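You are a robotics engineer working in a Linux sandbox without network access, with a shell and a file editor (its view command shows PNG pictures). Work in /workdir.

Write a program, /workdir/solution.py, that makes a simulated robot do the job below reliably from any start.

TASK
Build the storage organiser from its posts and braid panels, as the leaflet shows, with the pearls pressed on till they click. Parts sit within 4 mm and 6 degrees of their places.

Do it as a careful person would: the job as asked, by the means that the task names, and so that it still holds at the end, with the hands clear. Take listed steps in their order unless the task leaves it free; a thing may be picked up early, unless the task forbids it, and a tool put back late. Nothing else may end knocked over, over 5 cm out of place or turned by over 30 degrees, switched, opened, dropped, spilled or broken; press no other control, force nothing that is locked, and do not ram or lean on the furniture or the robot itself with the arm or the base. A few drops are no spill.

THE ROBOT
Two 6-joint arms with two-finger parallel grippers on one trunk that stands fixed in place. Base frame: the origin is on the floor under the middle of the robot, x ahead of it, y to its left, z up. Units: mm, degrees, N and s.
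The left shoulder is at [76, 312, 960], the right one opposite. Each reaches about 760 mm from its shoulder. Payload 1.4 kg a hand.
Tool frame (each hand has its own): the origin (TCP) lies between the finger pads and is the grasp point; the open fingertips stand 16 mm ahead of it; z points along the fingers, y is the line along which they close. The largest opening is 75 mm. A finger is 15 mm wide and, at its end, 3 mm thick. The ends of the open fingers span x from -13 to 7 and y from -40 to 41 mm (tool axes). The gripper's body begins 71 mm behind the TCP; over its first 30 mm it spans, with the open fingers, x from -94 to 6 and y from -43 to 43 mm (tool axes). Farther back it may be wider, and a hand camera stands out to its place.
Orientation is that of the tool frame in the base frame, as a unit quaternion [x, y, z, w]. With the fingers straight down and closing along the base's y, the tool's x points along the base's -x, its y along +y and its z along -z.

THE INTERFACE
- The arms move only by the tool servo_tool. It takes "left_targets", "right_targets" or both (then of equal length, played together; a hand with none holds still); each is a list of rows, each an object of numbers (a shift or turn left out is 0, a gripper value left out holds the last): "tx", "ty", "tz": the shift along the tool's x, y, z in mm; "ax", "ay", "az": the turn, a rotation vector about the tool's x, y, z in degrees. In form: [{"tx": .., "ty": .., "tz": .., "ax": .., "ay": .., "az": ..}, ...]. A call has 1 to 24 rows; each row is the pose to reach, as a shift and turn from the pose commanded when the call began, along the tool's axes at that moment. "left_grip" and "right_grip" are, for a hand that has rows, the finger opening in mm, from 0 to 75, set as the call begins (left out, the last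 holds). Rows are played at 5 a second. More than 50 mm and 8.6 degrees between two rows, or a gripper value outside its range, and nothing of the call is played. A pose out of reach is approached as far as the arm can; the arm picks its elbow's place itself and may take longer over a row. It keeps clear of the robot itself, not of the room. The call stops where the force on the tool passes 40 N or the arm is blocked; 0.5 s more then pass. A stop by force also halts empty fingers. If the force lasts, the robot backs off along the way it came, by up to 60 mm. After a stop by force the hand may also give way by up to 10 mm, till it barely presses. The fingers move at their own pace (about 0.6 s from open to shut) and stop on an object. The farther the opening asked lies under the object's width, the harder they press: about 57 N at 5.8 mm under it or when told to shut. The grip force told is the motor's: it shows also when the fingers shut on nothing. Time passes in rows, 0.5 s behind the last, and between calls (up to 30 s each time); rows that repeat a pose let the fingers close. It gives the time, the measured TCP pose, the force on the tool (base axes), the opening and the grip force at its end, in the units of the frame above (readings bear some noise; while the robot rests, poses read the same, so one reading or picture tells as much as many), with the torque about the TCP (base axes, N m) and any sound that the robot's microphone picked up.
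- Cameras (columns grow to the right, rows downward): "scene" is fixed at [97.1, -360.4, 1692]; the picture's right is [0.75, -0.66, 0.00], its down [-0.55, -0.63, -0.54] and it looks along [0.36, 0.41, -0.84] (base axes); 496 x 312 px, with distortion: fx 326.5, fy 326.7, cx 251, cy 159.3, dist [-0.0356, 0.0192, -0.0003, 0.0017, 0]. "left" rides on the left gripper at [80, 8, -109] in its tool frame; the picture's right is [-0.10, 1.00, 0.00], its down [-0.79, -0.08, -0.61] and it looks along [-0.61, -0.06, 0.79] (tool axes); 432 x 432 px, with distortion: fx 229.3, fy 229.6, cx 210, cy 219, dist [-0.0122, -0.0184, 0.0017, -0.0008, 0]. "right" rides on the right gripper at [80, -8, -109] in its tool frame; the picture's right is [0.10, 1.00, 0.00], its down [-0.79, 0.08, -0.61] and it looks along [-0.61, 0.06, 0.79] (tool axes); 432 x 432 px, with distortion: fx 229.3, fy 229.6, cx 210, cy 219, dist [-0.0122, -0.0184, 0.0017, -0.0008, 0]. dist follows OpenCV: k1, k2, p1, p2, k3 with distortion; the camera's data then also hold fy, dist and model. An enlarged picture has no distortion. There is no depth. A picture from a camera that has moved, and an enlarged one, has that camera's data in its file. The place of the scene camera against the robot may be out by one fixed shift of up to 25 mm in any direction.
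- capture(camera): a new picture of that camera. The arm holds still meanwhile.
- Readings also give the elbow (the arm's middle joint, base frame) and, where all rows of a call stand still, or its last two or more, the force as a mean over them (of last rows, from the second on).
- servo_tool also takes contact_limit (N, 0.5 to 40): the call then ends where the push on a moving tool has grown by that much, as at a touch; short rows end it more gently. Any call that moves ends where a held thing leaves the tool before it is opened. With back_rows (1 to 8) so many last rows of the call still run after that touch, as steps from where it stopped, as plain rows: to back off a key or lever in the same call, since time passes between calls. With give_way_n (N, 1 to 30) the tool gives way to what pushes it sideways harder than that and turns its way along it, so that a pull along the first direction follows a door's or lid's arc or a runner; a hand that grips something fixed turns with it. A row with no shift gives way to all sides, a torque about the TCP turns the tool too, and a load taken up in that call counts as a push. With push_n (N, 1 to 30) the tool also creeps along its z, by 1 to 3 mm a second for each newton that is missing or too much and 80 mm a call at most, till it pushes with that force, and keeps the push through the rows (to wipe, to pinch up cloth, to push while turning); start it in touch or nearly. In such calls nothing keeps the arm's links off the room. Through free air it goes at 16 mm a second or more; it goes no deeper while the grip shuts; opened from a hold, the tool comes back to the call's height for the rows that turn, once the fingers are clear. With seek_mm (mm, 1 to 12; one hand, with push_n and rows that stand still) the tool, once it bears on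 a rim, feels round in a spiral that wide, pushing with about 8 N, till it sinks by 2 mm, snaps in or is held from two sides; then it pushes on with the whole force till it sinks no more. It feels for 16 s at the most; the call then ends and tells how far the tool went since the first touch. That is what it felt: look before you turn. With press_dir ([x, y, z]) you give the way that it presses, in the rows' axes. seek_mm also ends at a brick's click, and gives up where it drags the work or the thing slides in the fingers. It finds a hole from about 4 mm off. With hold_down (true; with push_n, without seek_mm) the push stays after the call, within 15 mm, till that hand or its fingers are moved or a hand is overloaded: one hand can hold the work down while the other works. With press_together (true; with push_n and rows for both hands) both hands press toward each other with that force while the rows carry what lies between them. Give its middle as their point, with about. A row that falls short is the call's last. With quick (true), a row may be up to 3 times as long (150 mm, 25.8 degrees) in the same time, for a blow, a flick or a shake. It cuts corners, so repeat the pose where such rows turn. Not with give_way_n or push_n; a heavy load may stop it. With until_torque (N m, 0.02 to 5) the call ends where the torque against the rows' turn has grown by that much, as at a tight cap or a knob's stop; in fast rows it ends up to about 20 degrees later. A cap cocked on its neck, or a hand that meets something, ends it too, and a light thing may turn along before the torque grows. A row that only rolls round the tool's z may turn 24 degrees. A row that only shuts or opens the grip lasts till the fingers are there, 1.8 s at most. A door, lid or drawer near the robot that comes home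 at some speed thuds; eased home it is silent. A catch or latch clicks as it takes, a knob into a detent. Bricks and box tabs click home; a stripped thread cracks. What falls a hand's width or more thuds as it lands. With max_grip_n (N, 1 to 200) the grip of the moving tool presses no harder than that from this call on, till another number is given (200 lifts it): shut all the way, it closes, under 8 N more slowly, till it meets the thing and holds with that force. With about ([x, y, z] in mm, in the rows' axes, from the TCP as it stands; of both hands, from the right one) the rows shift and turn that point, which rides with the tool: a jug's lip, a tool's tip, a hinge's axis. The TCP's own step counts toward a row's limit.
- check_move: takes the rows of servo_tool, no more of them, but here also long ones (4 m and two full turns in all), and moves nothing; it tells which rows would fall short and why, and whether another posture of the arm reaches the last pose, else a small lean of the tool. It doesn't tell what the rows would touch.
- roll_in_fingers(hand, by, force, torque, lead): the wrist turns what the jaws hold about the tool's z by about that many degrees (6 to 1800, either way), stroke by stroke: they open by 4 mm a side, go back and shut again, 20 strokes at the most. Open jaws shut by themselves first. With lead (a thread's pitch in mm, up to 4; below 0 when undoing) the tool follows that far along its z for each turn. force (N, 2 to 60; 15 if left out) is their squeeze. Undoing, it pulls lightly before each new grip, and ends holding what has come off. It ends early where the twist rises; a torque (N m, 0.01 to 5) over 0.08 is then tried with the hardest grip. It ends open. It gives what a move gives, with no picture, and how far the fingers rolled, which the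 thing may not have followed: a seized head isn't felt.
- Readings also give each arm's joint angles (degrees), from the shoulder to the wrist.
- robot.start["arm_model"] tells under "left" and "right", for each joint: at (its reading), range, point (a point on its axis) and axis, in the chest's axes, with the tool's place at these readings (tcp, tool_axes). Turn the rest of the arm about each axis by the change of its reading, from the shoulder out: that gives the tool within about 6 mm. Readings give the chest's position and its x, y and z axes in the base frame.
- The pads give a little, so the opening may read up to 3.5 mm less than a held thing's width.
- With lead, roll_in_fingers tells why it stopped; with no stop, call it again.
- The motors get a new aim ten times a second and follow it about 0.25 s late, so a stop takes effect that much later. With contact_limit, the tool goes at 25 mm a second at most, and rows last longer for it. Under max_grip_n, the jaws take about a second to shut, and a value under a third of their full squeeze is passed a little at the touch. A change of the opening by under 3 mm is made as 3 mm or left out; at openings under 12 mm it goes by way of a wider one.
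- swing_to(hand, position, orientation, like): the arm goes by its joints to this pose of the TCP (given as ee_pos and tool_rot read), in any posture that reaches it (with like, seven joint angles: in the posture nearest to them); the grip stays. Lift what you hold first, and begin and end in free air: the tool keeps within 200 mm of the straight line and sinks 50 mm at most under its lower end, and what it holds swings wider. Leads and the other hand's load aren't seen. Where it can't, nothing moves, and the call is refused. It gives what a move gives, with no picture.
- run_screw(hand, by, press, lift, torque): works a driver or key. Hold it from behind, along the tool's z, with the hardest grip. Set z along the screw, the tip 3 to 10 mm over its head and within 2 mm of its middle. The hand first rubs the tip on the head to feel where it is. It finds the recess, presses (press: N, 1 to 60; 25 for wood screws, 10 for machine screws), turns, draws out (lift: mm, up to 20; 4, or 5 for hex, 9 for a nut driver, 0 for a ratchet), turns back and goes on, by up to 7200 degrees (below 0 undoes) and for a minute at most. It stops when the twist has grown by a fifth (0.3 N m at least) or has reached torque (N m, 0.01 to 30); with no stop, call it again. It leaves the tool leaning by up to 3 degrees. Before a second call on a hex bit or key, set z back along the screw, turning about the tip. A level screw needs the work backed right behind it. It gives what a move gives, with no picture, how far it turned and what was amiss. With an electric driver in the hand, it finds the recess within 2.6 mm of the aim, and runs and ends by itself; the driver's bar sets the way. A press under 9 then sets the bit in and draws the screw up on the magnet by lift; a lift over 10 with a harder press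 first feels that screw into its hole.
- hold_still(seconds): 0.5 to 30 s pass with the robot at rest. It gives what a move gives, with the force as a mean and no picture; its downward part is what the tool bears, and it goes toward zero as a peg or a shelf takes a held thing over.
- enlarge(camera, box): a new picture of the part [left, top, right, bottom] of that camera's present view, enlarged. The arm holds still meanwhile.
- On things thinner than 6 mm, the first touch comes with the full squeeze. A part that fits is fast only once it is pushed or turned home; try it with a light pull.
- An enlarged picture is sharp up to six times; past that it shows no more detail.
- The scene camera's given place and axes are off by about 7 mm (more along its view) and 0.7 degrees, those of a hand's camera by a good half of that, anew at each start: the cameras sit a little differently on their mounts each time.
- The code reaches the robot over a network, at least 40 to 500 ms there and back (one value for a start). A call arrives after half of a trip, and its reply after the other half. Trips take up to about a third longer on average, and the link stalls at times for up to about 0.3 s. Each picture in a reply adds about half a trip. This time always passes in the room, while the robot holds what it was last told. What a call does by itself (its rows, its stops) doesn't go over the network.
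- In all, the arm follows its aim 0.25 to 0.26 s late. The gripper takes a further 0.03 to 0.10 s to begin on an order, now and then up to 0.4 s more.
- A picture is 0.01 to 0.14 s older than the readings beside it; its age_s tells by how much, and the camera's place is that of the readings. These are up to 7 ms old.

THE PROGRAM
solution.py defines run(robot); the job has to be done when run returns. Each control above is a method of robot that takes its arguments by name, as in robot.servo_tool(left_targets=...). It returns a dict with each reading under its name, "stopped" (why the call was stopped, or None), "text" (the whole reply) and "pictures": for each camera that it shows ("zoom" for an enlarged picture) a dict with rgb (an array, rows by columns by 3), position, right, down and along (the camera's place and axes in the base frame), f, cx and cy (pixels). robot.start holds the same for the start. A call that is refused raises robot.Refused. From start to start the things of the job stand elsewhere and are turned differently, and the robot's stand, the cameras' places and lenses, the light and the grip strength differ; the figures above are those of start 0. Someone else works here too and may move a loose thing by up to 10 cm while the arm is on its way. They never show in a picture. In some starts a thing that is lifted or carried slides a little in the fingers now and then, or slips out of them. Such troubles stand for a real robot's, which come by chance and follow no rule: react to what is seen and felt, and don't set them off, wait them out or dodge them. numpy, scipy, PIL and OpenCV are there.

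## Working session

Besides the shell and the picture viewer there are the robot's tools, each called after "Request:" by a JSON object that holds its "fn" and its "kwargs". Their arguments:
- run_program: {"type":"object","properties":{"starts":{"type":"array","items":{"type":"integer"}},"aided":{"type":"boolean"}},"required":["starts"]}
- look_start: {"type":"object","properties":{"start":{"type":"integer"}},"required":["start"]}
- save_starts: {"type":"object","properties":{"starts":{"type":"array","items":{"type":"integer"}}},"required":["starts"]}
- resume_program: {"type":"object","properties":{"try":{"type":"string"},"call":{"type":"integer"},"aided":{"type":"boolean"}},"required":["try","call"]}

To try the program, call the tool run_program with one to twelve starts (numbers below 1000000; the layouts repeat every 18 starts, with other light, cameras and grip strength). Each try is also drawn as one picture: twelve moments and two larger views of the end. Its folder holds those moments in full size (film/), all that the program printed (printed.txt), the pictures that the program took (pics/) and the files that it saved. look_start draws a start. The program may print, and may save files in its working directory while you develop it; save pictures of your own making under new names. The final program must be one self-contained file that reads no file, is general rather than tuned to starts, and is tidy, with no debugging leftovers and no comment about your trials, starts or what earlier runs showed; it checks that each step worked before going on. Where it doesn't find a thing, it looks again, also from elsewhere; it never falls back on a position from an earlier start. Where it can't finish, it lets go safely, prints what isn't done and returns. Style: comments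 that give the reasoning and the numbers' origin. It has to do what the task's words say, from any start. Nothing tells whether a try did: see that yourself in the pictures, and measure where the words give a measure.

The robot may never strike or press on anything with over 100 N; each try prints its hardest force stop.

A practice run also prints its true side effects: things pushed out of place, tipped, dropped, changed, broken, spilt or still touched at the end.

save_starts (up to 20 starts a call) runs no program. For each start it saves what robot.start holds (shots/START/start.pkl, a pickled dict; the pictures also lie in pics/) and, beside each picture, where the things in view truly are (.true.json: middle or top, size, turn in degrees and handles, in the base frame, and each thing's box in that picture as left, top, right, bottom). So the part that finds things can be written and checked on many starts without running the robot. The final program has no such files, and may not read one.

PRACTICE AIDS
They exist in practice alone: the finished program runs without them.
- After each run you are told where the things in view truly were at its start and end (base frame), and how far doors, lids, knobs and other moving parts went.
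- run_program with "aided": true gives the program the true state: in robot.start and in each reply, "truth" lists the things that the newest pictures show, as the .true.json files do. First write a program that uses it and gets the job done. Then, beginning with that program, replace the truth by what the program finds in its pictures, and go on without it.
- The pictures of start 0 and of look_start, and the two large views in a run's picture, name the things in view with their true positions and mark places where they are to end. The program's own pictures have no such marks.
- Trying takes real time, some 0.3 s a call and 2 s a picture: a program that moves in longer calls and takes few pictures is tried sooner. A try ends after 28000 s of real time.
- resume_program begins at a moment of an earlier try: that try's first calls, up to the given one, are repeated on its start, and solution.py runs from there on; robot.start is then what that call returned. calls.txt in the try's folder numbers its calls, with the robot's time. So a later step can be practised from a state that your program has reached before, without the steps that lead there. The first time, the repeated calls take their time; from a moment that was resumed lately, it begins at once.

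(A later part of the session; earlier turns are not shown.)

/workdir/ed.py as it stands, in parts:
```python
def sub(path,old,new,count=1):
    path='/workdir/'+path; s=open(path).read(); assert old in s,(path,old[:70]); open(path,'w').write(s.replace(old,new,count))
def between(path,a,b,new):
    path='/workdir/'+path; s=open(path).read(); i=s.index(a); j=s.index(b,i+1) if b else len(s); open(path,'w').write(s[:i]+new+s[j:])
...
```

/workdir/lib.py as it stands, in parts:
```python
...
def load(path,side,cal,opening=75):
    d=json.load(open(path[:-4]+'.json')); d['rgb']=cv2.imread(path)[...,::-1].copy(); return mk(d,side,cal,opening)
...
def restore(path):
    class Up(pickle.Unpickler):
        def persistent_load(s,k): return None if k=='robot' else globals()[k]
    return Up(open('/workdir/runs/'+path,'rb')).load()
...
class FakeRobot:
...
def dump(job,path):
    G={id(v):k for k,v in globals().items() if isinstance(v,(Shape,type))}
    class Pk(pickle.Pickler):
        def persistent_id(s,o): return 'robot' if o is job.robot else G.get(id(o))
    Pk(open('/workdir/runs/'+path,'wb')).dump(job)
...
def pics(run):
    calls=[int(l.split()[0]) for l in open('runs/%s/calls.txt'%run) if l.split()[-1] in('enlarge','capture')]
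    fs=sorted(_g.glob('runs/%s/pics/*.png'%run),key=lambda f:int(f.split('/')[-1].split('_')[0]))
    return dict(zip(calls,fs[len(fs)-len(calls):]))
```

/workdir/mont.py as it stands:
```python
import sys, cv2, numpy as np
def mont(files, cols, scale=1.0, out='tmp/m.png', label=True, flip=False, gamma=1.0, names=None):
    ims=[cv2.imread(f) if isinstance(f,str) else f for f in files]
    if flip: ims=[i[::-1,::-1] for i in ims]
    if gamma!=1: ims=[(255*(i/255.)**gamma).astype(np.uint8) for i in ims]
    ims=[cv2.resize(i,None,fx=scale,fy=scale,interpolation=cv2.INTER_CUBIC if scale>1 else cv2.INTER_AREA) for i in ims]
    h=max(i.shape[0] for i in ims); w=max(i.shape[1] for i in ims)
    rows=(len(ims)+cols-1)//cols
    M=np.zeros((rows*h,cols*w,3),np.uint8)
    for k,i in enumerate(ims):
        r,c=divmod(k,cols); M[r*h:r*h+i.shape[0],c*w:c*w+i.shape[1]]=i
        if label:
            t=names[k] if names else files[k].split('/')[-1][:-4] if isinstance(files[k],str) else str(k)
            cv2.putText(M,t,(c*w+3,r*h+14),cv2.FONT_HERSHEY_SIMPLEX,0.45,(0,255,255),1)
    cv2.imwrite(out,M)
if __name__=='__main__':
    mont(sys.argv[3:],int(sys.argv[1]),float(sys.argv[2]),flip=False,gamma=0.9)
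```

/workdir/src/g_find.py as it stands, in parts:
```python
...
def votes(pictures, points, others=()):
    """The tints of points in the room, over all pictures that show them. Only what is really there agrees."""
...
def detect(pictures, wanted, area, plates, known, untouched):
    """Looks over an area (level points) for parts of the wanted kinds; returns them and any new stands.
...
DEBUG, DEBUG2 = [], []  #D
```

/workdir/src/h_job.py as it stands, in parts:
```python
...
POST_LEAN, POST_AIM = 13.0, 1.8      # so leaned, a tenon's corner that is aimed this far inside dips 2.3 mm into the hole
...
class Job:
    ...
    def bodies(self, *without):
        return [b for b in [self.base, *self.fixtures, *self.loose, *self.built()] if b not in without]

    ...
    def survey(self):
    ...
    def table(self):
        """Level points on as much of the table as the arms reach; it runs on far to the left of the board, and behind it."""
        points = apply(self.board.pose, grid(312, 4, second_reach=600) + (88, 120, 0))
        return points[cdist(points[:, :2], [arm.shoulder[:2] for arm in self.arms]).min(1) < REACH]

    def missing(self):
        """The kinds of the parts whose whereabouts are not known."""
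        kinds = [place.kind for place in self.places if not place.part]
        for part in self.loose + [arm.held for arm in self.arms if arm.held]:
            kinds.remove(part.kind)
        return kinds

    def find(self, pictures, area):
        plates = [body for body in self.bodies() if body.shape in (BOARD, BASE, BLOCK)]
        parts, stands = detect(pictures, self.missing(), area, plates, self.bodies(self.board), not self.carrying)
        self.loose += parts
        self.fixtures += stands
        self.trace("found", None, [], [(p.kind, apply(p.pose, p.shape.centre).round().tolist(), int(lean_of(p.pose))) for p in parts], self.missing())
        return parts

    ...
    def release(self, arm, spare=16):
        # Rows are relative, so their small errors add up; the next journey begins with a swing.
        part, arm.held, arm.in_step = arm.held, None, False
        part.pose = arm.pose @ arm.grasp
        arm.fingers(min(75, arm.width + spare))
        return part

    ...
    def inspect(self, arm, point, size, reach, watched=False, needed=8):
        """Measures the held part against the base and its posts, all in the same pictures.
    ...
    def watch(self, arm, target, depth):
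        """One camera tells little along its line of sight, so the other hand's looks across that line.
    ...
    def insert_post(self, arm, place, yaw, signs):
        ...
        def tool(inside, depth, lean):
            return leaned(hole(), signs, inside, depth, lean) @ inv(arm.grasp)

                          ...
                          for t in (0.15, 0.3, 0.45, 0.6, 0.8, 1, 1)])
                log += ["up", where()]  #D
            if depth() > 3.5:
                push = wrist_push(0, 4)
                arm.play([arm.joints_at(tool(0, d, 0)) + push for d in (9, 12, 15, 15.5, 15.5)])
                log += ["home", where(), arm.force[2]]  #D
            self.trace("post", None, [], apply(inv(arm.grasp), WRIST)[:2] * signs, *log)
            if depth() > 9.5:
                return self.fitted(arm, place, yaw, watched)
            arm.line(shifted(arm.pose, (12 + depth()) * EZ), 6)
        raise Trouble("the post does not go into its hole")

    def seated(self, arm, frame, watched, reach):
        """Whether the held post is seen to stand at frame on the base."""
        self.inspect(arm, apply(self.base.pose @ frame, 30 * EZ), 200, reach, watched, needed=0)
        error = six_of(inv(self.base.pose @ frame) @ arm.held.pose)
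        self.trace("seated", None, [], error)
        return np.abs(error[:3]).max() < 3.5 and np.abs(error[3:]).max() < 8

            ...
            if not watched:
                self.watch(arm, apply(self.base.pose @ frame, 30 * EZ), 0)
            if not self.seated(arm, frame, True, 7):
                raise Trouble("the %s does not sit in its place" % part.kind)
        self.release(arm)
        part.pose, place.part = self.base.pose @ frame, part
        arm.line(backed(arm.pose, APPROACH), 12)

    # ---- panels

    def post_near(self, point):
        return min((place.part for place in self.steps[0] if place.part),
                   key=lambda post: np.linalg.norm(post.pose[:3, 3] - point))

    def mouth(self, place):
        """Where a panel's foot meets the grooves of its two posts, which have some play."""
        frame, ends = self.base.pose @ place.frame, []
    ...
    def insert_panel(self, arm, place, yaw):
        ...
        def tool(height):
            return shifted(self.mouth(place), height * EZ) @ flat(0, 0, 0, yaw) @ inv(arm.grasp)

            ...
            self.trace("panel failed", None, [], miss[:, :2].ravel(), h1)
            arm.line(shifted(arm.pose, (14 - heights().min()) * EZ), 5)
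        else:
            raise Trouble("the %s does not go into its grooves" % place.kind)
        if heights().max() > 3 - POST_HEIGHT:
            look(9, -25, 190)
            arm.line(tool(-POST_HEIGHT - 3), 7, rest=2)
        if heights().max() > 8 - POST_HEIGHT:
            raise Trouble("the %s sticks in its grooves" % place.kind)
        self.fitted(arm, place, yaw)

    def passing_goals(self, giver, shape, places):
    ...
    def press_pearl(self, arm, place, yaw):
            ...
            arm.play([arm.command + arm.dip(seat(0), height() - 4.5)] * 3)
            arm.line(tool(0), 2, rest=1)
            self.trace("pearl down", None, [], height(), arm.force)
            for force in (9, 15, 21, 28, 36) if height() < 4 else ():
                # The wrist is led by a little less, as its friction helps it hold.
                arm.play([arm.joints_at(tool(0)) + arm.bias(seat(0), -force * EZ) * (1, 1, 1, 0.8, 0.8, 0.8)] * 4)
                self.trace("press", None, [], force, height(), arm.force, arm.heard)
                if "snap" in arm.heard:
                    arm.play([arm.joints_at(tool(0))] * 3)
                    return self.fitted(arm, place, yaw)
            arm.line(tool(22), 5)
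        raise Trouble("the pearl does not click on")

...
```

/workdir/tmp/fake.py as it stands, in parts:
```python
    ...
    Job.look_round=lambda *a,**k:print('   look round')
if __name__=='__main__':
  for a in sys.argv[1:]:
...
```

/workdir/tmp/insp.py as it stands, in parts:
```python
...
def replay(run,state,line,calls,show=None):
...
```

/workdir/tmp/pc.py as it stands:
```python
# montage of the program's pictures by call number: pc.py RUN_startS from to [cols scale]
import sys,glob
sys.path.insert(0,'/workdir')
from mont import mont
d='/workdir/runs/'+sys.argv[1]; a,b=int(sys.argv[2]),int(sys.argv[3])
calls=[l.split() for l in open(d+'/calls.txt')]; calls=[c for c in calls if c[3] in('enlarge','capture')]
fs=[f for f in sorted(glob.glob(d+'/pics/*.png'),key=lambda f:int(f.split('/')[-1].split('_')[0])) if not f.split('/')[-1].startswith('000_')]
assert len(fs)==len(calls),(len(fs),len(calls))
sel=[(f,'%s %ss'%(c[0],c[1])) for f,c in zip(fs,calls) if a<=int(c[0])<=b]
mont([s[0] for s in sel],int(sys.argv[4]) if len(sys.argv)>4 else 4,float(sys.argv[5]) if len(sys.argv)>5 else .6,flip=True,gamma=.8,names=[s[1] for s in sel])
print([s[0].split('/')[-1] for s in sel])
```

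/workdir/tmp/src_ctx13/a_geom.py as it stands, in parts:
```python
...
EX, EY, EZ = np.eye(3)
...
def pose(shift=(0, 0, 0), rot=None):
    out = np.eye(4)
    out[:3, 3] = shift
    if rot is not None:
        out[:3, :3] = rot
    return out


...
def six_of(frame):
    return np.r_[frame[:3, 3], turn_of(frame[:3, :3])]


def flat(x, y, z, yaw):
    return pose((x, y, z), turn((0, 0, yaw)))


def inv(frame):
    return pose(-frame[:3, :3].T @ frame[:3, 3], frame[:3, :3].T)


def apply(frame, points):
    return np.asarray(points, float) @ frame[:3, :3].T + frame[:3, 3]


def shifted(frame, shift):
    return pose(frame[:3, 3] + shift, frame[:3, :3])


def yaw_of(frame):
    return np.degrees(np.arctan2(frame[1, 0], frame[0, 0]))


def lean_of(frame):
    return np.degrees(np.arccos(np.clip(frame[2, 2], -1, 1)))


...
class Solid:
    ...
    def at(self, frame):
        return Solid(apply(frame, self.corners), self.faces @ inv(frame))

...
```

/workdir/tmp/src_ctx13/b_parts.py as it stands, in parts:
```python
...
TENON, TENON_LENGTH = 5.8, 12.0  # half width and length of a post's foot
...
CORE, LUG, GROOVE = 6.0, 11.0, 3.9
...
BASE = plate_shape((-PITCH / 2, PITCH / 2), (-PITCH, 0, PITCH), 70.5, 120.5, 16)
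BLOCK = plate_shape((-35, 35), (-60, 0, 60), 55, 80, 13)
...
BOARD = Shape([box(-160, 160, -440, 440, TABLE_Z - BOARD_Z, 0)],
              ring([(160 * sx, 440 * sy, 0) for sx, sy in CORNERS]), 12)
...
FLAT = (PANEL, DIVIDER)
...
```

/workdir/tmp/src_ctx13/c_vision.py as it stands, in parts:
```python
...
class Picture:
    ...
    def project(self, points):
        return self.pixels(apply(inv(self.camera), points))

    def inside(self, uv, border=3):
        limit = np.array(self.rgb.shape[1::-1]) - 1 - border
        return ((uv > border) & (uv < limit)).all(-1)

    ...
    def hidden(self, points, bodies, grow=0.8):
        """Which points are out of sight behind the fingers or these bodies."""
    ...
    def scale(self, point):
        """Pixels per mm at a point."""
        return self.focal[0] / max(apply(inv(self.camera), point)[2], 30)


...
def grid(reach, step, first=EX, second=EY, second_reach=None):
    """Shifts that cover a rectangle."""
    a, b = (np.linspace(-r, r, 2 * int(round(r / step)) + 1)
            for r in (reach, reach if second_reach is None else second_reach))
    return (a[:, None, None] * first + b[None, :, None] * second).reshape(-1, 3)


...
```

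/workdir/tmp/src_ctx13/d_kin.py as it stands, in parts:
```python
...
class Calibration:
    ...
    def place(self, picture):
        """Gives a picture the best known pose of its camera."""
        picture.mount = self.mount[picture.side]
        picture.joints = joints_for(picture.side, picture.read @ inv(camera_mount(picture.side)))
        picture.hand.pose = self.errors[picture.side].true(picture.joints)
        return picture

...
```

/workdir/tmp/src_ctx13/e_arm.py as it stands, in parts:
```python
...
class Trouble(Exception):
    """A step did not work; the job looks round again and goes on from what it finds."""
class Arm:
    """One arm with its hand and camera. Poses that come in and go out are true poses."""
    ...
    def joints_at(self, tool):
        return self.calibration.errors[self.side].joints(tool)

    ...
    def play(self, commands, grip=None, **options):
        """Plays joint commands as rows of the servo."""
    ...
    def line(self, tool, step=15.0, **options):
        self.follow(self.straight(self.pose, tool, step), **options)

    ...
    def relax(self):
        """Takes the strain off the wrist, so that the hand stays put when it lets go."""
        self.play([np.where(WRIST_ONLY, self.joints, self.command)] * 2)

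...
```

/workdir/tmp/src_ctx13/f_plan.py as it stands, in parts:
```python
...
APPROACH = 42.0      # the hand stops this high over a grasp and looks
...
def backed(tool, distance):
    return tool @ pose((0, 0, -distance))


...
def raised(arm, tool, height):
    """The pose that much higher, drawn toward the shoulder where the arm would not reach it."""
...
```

View /workdir/runs/045_start88/film.png

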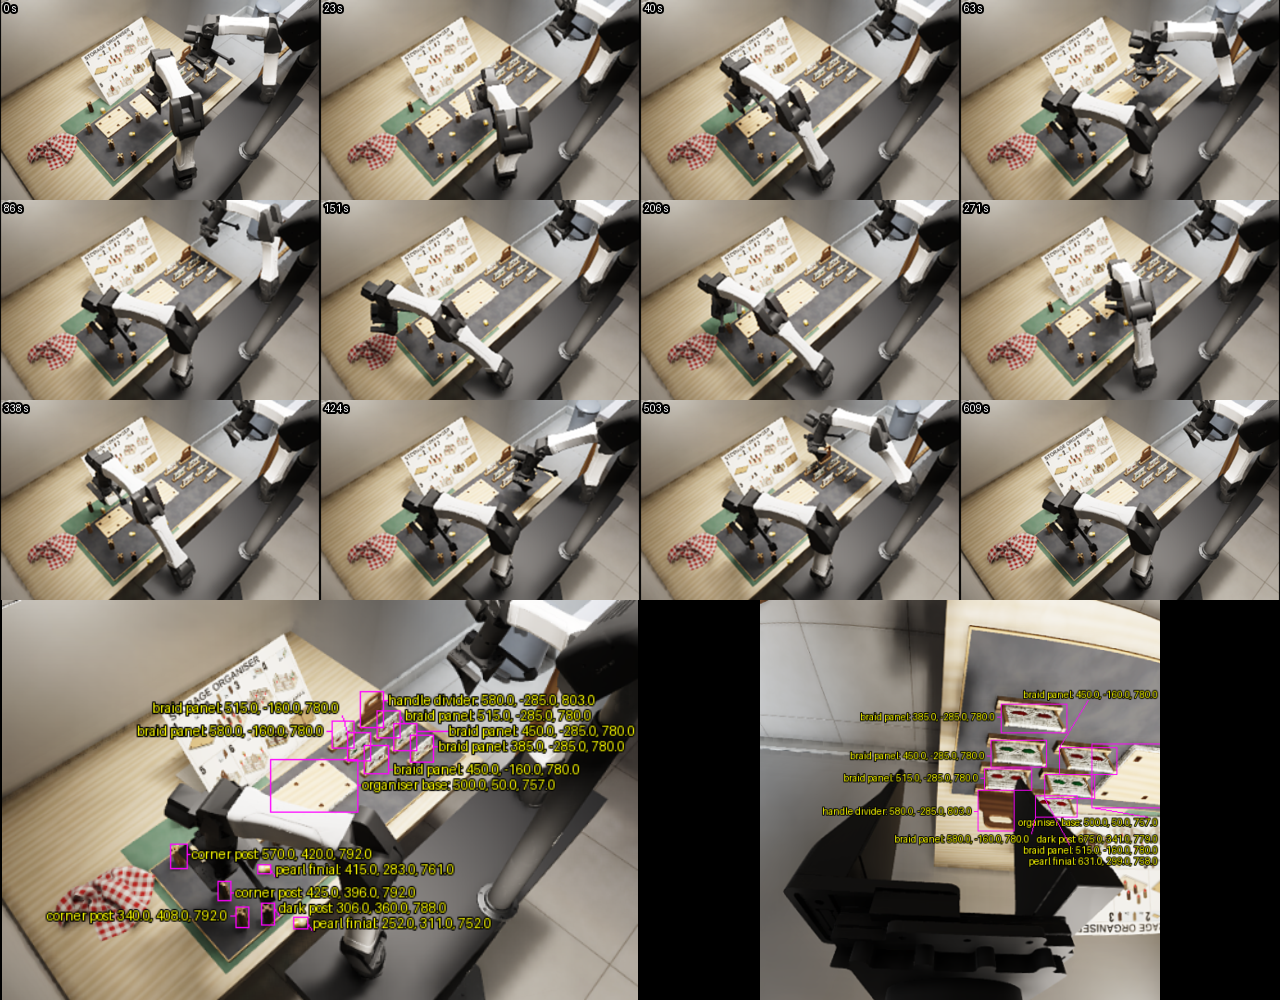

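View /workdir/runs/045_start94/film.png

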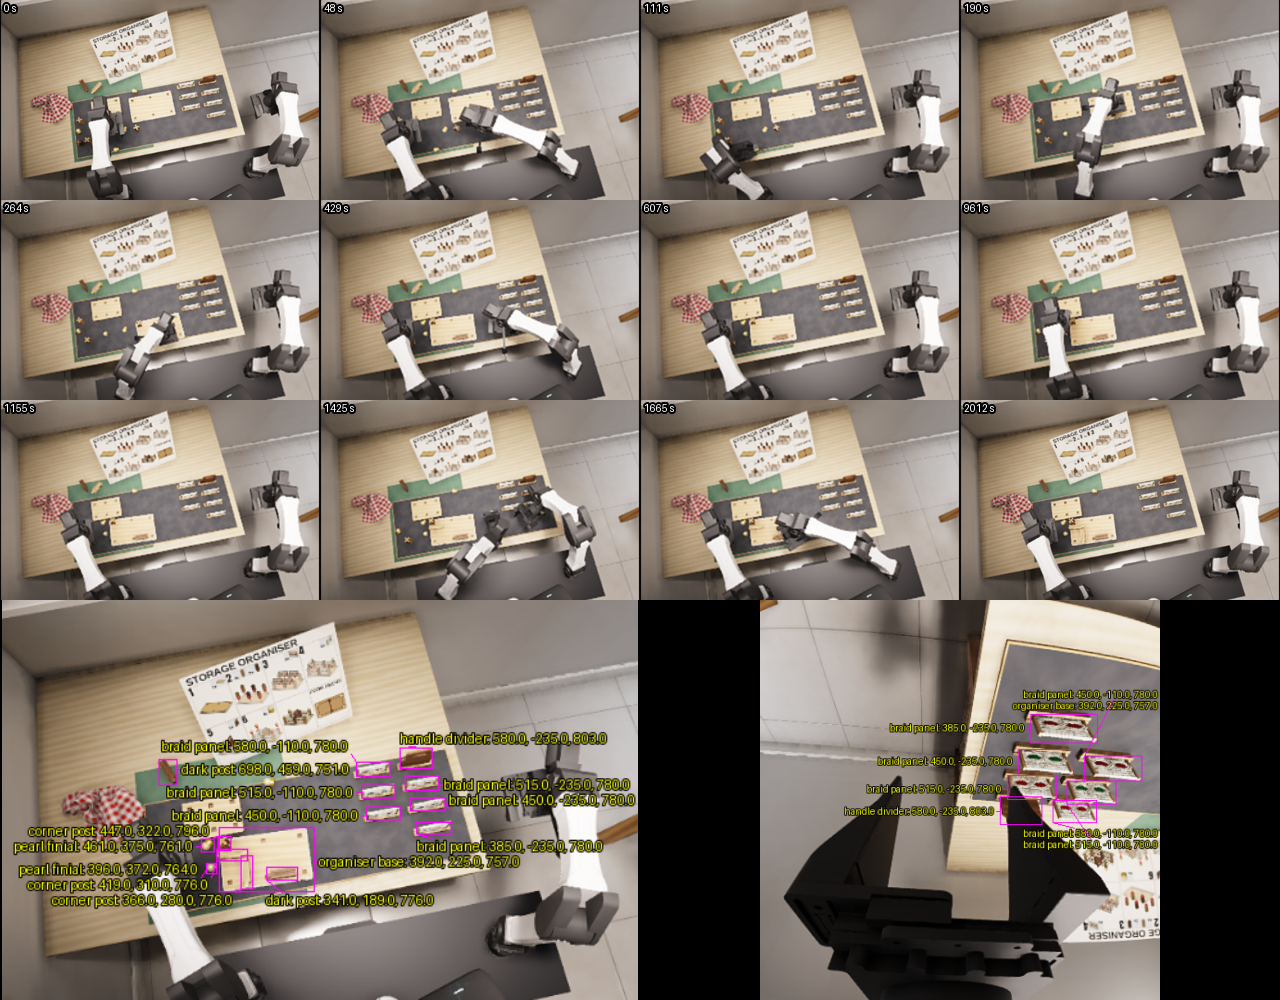

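```bash
cd /workdir; awk '$2>255 && $2<440 {printf "%s:%s:%s ", $1,$2,substr($4,1,3)}' runs/045_start94/calls.txt; A=$(awk '$2>262{print $1; exit}' runs/045_start94/calls.txt); python3 tmp/pc.py 045_start94 $A $((A+62)) 6 0.6 >/dev/null
```

```text
170:256.3:ser 171:257.9:ser 172:259.4:ser 173:261.0:ser 174:262.4:ser 175:264.2:ser 176:265.6:ser 177:265.7:enl 178:274.2:ser 179:277.7:ser 180:280.9:ser 181:282.3:ser 182:282.3:enl 183:284.5:ser 184:286.3:ser 185:287.7:ser 186:289.9:ser 187:295.1:ser 188:296.5:ser 189:298.5:ser 190:298.6:enl 191:300.8:ser 192:300.9:enl 193:303.1:ser 194:304.2:ser 195:305.4:ser 196:306.6:ser 197:307.8:ser 198:309.8:ser 199:311.4:ser 200:312.4:ser 201:312.4:enl 202:317.9:ser 203:317.9:enl 204:318.0:enl 205:321.1:hol 206:323.3:ser 207:328.5:ser 208:332.6:ser 209:334.5:ser 210:334.6:cap 211:334.7:enl 212:338.9:ser 213:339.0:cap 214:339.1:enl 215:343.5:ser 216:343.6:cap 217:343.7:enl 218:347.3:ser 219:347.4:cap 220:347.5:enl 221:357.6:ser 222:362.5:ser 223:364.1:ser 224:365.4:ser 225:367.4:ser 226:367.5:enl 227:367.9:enl 228:369.9:hol 229:371.4:ser 230:375.7:ser 231:377.7:ser 232:382.7:ser 233:382.7:cap 234:382.9:enl 235:387.0:ser 236:387.1:cap 237:387.1:enl 238:391.4:ser 239:391.5:cap 240:391.6:enl 241:395.1:ser 242:395.2:cap 243:395.3:enl 244:404.4:ser 245:409.0:ser 246:410.6:ser 247:411.9:ser 248:413.9:ser 249:414.0:enl 250:414.3:enl 251:416.6:hol 252:418.0:ser 253:422.4:ser 254:424.4:ser 255:429.3:ser 256:429.4:cap 257:429.5:enl 258:434.4:ser 259:434.5:cap 260:434.6:enl 261:438.1:ser 262:438.2:cap 263:438.3:enl 
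```

View /workdir/tmp/m.png

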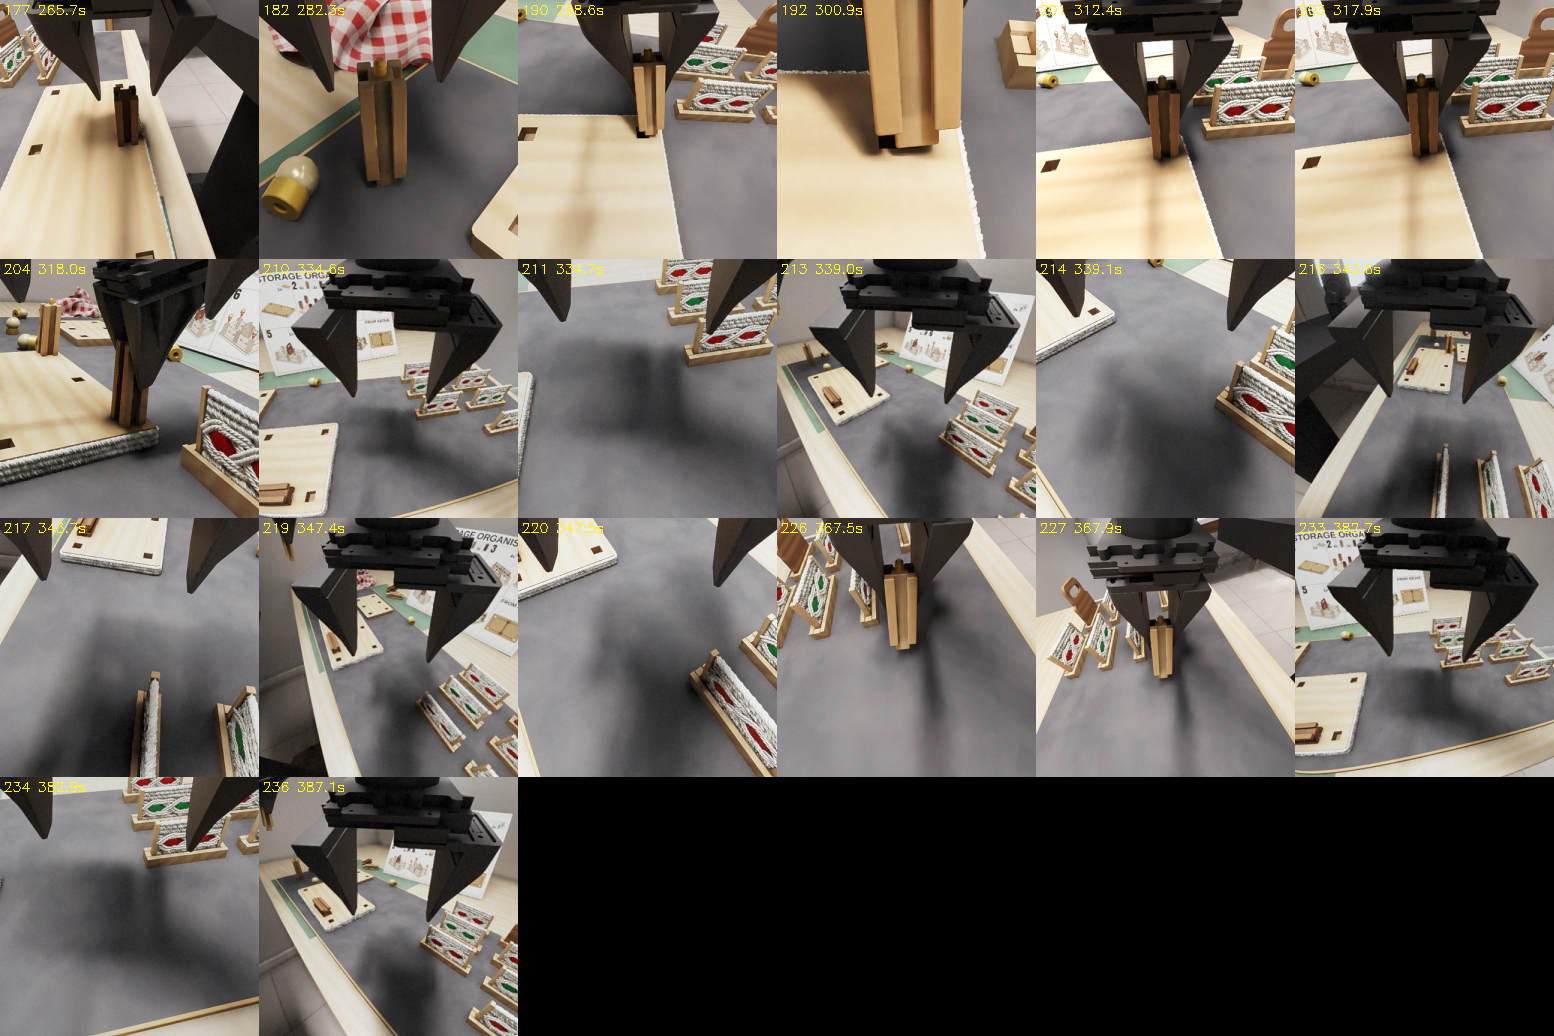

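```bash
cd /workdir; python3 tmp/pc.py 045_start94 190 204 3 1.1 >/dev/null; sed -n '/^def route/,/^def [a-z]*(/p' src/f_plan.py; sed -n 205,210p runs/045_start94/calls.txt
```

```text
def route(arm, goal, obstacles, points):
    """Up, across by the joints and down again, as low as leaves room; returns the three legs."""
    start, best = arm.pose, (-np.inf, None)

    def clearance(path):
        return min([obstacles.clearance(arm.outline(arm.pose_at(joints), points)) - 500 * (arm.joint_room(joints) < -4)
                    for joints in path], default=99)

    def round_trunk(joints):
        # Leaning the upper arm forward leaves the hand's axes, and so the wrist, as they are.
        leaning = [joints + degrees * np.array([0, 1, -1, 0, 0, 0]) for degrees in range(25)]
        return next((joints for joints in leaning if trunk_gap(joints) > 0), joints)

    ends = [[arm.straight(tool, raised(arm, tool, h), 20) if h else [] for h in (0, 30, 60, 100, 150)]
            for tool in (start, goal)]
    # A leg is blamed only for coming closer to things than its end has to be.
    needed = [min(clearance([arm.joints_at(tool)]) - 2, 15) for tool in (start, goal)]
    spare = [[clearance(leg) - need for leg in legs] for legs, need in zip(ends, needed)]
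    for i, j in sorted(itertools.product(range(5), repeat=2), key=sum):
        up, down = [arm.joints] + ends[0][i], [arm.joints_at(goal)] + ends[1][j]
        shift = np.linalg.norm(arm.pose_at(up[-1])[:3, 3] - arm.pose_at(down[-1])[:3, 3])
        count = int(max(shift / 30, np.abs(down[-1] - up[-1]).max() / 5)) + 3
        across = [up[-1] + (down[-1] - up[-1]) * (1 - np.cos(t)) / 2 for t in np.linspace(0, np.pi, count)]
        margin = min(spare[0][i], spare[1][j])
        if margin > best[0]:
            across[:-1] = map(round_trunk, across[:-1])
            margin = min(margin, clearance(across) - min(25, 4 + shift / 8))
        if margin > best[0]:
            best = (margin, (up[1:], across[1:], down[-2::-1]))
        if margin >= 0:
            break
    return best[1]


def is_upright(part):
    return lean_of(part.pose) < 30


def is_fallen(part):
    return part.shape in FLAT and not part.stand


class Grasp:
    """A way to take a part: the tool's pose, and the part's pose in the tool's frame once it is held.

    hold is a pose at the point to take: the hand comes from its z and closes along its y. Where the
    ground is near, sink tells how far the fingertips pass that point. A part turns to suit the
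    fingers, so where the reach is short they may come in askew.
    """

    def __init__(self, frame, hold, width, sink, tilt, skew, side, cost):
        if sink:
            hold = hold @ pose((12 * np.cos(np.radians(tilt)) + 8 * np.sin(np.radians(abs(tilt))) - sink) * EZ)
        self.tool, square_on = (backed(hold @ pose(rot=axes), 4 * bool(sink))
                                for axes in (tool_axes(skew, tilt, side), tool_axes(0, tilt)))
        self.held, self.width, self.cost = inv(square_on) @ frame, width, cost
        self.skew = abs(skew) + 2 * abs(side)
        self.opening = self.goal = self.goal_tool = None


def face_holds(frame, shape, quarters):
    """Holds of a flat part by its faces, from the edges that lie so many quarter turns from its top."""
    for quarter, yaw, y, depth in itertools.product(quarters, (90, -90), (0, -12, 12, -22, 22), (14, 7)):
        edge = frame @ pose(shape.centre, turn((90 * quarter, 0, 0)))
        # A panel is the same upside down.
        yield (edge @ pose(-shape.centre) if shape is PANEL and quarter == 2 else frame,
               edge @ flat(0, y, shape.half[2 - quarter % 2] - depth, yaw), 6, 0, abs(y) / 4 + 14 - depth)


def edge_holds(frame, shape):
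    """Holds from a face: a panel by its top and foot, the divider by the bar over its slot or across its handle."""
    holds = ([(y, PANEL_HEIGHT / 2, 90, PANEL_HEIGHT) for y in (0, -22, 22)] if shape is PANEL else
             [(y, DIVIDER_HEIGHT - 5, 90, 10) for y in (0, -8, 8)] + [(0, HANDLE_Z, 0, HANDLE_WIDTH)])
    for face, (y, z, yaw, width), half_turn, sink in itertools.product((90, -90), holds, (0, 180), (9, PANEL_THICK + 1.5)):
        yield frame, frame @ pose((0, y, z), turn((0, face, 0))) @ flat(0, 0, 0, yaw + half_turn), width, sink, 19 - sink


def grasps(part):
205 321.1 s hold_still
206 323.3 s servo_tool
207 328.5 s servo_tool
208 332.6 s servo_tool
209 334.5 s servo_tool
210 334.6 s capture
```

View /workdir/tmp/m.png

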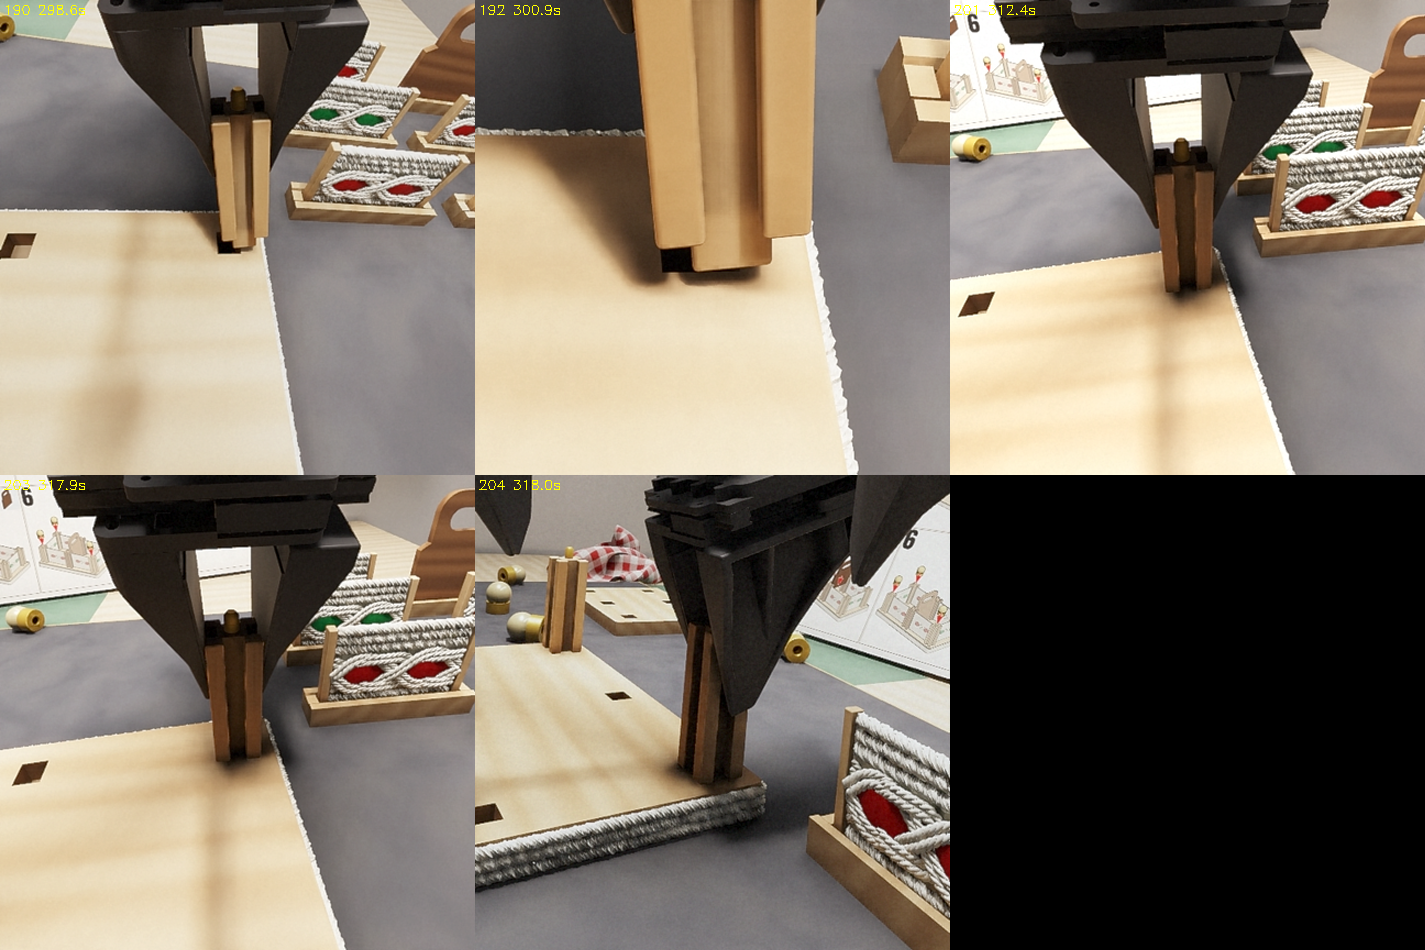

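```bash
cd /workdir; cat > tmp/rp.py <<'E'
import sys,time; sys.path.insert(0,'/workdir')
from lib import *
import lib
def replayed(run):
    PIC=pics(run); Q=sorted(PIC); calls=[l.split()[3] for l in open('runs/%s/calls.txt'%run)]; at=[0]
    def look(self,*a,**k):
        c=Q.pop(0); at[0]=c; p=load(PIC[c],self.side,self.calibration,75); p.call=c; return p
    def swing(self,j): at[0]+=1
    def view_from(self,arm,tool):
        at[0]+=1
        if calls[at[0]]!='hold_still': return None
        return arm.look()
    Arm.look=look; Arm.swing=swing; Job.view_from=view_from; Job.go=lambda *a,**k: None
    return Job(FakeRobot(0)),Q
if __name__=='__main__':
    job,Q=replayed(sys.argv[1]); find=Job.find; n=[0]
    def f(self,pictures,area):
        if self.missing() and n[0]==0: self.pics0=pictures; self.area0=area
        n[0]+=1; DEBUG2.clear(); r=find(self,pictures,area)
        print('find',[p.call for p in pictures][::7],[(p.kind[:5],apply(p.pose,p.shape.centre).round().astype(int).tolist(),int(lean_of(p.pose))) for p in r if p.shape not in FLAT],self.missing(),flush=True)
        if n[0]>1:
            for d in DEBUG2[:4]: print('     ',d[2].round(),d[4][:2])
        return r
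    Job.find=f
    job.survey(); print('board',job.board.pose[:3,3],yaw_of(job.board.pose))
    dump(job,sys.argv[1]+'/replay.pkl')
E
timeout 280 python3 tmp/rp.py 045_start88 2>&1 | cut -c1-700
```

```text
find [5, 28, 58, 87, 39, 74] [('pearl', [416, 281, 760], 87), ('pearl', [347, 114, 761], 87), ('light', [572, 419, 792], 0), ('light', [452, 207, 791], 0), ('light', [426, 395, 793], 0), ('light', [341, 407, 792], 0), ('dark ', [681, 338, 777], 0), ('pearl', [254, 310, 749], 88), ('dark ', [307, 359, 787], 0)] ['pearl']
board [458.82  49.22 749.  ] -0.0022615803441661726
```

```bash
cd /workdir; python3 - <<'E'
from ed import *
between(J,'''    def seated(self, arm, frame, watched, reach):''','''    # ---- panels''','''    def seating(self, arm, frame, watched, reach):
        """How far the held post is seen to stand from frame on the base: three shifts and three turns."""
        self.inspect(arm, apply(self.base.pose @ frame, 30 * EZ), 200, reach, watched, needed=0)
        self.trace("seated", None, [], six_of(inv(self.base.pose @ frame) @ arm.held.pose))
        return np.abs(six_of(inv(self.base.pose @ frame) @ arm.held.pose))

    def check_post(self, arm, place, yaw, watched):
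        """Looks at a post that has gone down, in doubt with both hands, before letting go of it.

        Only the hole lets it down to the base's level. If it is down but seems off to one side, then the base has
        shifted. It is not pulled out again, as a tenon that binds would take the base along.
        """
        frame, limits = place.frame @ flat(0, 0, 0, yaw), np.array([3.5, 3.5, 3.5, 8, 8, 8])
        arm.relax()
        error = self.seating(arm, frame, watched, 3)
        if (error > limits).any():
            if not watched:
                with contextlib.suppress(Trouble):
                    self.watch(arm, apply(self.base.pose @ frame, 30 * EZ), 0)
                    watched = True
            error = self.seating(arm, frame, watched, 7)
        if error[2] > TENON_LENGTH / 2 or error[:2].max() > 2 * LUG or error[3:5].max() > POST_LEAN:
            arm.line(raised(arm, arm.pose, 2 * TENON_LENGTH), 3)
            raise Trouble("the %s does not sit in its place" % place.kind)
        self.fitted(arm, place, yaw)
        if (error > limits).any():
            self.aim, self.doubt = None, self.base.pose[:3, 3]
            raise Trouble("the base has shifted")

    def fitted(self, arm, place, yaw):
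        """Lets go of a part that is home, and draws the hand away."""
        part = self.release(arm)
        part.pose, place.part = self.base.pose @ place.frame @ flat(0, 0, 0, yaw), part
        arm.line(backed(arm.pose, APPROACH), 12)

''')
sub(J,'return self.fitted(arm, place, yaw, watched)','return self.check_post(arm, place, yaw, watched)')
sub(J,'''            raise Trouble("the %s sticks in its grooves" % place.kind)
        self.fitted''','''            raise Trouble("the %s sticks in its grooves" % place.kind)
        arm.relax()
        self.fitted''')
sub(J,'''                    arm.play([arm.joints_at(tool(0))] * 3)
                    return self.fitted''','''                    arm.play([arm.joints_at(tool(0))] * 3)
                    arm.relax()
                    return self.fitted''')
E
grep -n "def raised" -A10 src/f_plan.py; grep -n "self.fitted\|check_post" src/h_job.py
```

```text
50:def raised(arm, tool, height):
51-    """The pose that much higher, drawn toward the shoulder where the arm would not reach it."""
52-    inward, best = unit((arm.shoulder - tool[:3, 3]) * (1, 1, 0)), (-np.inf, None)
53-    for pull in np.linspace(0, 1.5 * height, 16):
54-        higher = shifted(tool, height * EZ + pull * inward)
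55-        best = max(best, (arm.room(higher), higher), key=lambda entry: entry[0])
56-        if best[0] > 0:
57-            break
58-    return best[1]
59-
60-
491:                return self.check_post(arm, place, yaw, watched)
501:    def check_post(self, arm, place, yaw, watched):
519:        self.fitted(arm, place, yaw)
615:        self.fitted(arm, place, yaw)
703:                    return self.fitted(arm, place, yaw)
```

```bash
cd /workdir; cat > tmp/r2.py <<'E'
import sys,time; sys.path.insert(0,'/workdir')
from lib import *
run='045_start88'; job=restore(run+'/replay.pkl'); PIC=pics(run); spot=np.array([632.,298,757])
P=[]
for c,f in PIC.items():
    d=json.load(open(f[:-4]+'.json')); side=1 if ('left' in f or ('zoom' in f and side==1)) else -1
    p=load(f,side,job.calibration); p.call=c; P.append(p)
pickle.dump([(p.call,p.side) for p in P],open('tmp/sides88.pkl','wb'))
vis=[p for p in P if p.inside(p.project(spot[None]),12).all() and not p.hidden(spot[None],job.bodies(job.board)).any()]
vis.sort(key=lambda p:-p.scale(spot)); tiles=[]
for p in vis[:12]:
    u,v=p.project(spot[None])[0]; r=p.scale(spot)*45
    t=cv2.getRectSubPix(p.rgb,(int(2*r),int(2*r)),(float(u),float(v))); t=cv2.resize(t,(240,240),interpolation=cv2.INTER_CUBIC)[::-1,::-1,::-1].copy()
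    cv2.putText(t,'%d %.1f'%(p.call,p.scale(spot)),(3,14),0,.5,(0,255,255)); tiles.append(t)
cv2.imwrite('tmp/m.png',np.vstack([np.hstack(tiles[:6]),np.hstack(tiles[6:12])]))
print([p.call for p in P])
plates=[b for b in job.bodies() if b.shape in (BOARD,BASE,BLOCK)]; print([b.pose[:3,3].round() for b in plates])
area=job.table(); area=area[np.abs(area-(spot[0],spot[1],749)).max(1)<60]; print(len(area))
for name,group in [('survey',[p for p in P if p.call<=90])]+[('look%d'%k,[p for p in P if p.call>90][k*8:k*8+8]) for k in range(4)]:
    DEBUG2.clear(); r=detect(group,['pearl'],area,plates,job.bodies(job.board),True)[0]
    print(name,group[0].call,'vote %.2f'%votes(group,spot+grid(12,4))[:,0].max(),[apply(p.pose,p.shape.centre).round() for p in r],[(d[2].round(),d[4][:2]) for d in DEBUG2[:3]])
E
timeout 200 python3 tmp/r2.py 2>&1 | cut -c1-600
```

```text
[5, 8, 11, 14, 17, 20, 23, 24, 25, 28, 29, 30, 33, 34, 35, 38, 39, 40, 43, 44, 45, 49, 52, 55, 58, 61, 64, 67, 68, 69, 72, 73, 74, 77, 78, 79, 82, 83, 84, 87, 88, 89, 92, 93, 95, 96, 98, 99, 101, 102, 104, 105, 107, 108, 110, 111, 113, 114, 117, 118, 120, 121, 123, 124, 126, 127, 129, 130, 132, 133, 135, 136, 138, 139, 142, 143, 145, 146, 148, 149, 151, 152, 155, 156, 160, 161, 166, 167, 169, 170, 172, 173, 177, 178, 180, 181, 183, 184, 186, 187, 189, 190, 192, 193, 195, 196, 198, 199, 201, 202, 204, 205, 208, 209, 211, 212, 214, 215, 218, 219, 221, 222, 224, 225, 227, 228, 231, 232, 236, 237,
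[array([501.,  48., 765.]), array([536., 298., 762.]), array([459.,  49., 749.])]
900
survey 5 vote 0.87 [] [(array([619., 297., 757.]), [(0.47, 'pearl', 0, 0.0, array([627., 298., 764.])), (0.43, 'pearl', 1, 0.0, array([632., 299., 759.]))]), (array([635., 301., 757.]), [(0.36, 'pearl', 1, 0.14, array([628., 303., 751.])), (0.46, 'pearl', 0, 0.0, array([631., 298., 760.]))]), (array([663., 341., 757.]), [])]
look0 92 vote 0.00 [] []
look1 104 vote 0.25 [] [(array([667., 349., 757.]), [(0.43, 'pearl', 1, 0.24, array([680., 341., 750.]))]), (array([615., 317., 757.]), [])]
look2 117 vote 0.29 [] [(array([615., 293., 757.]), [(0.36, 'pearl', 1, 0.03, array([621., 292., 750.])), (0.43, 'pearl', 0, 0.0, array([633., 298., 755.]))]), (array([659., 337., 757.]), []), (array([627., 305., 757.]), [(0.4, 'pearl', 1, 0.18, array([620., 296., 751.])), (0.46, 'pearl', 1, 0.12, array([627., 295., 759.]))])]
look3 129 vote 0.93 [] [(array([619., 301., 757.]), [(0.41, 'pearl', 1, 0.0, array([628., 299., 763.])), (0.36, 'pearl', 1, 0.0, array([631., 303., 747.]))]), (array([635., 305., 757.]), [(0.44, 'pearl', 0, 0.0, array([632., 298., 759.])), (0.31, 'pearl', 1, 0.0, array([631., 301., 748.]))]), (array([663., 341., 757.]), [(0.38, 'pearl', 1, 0.24, array([676., 341., 754.]))])]
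```

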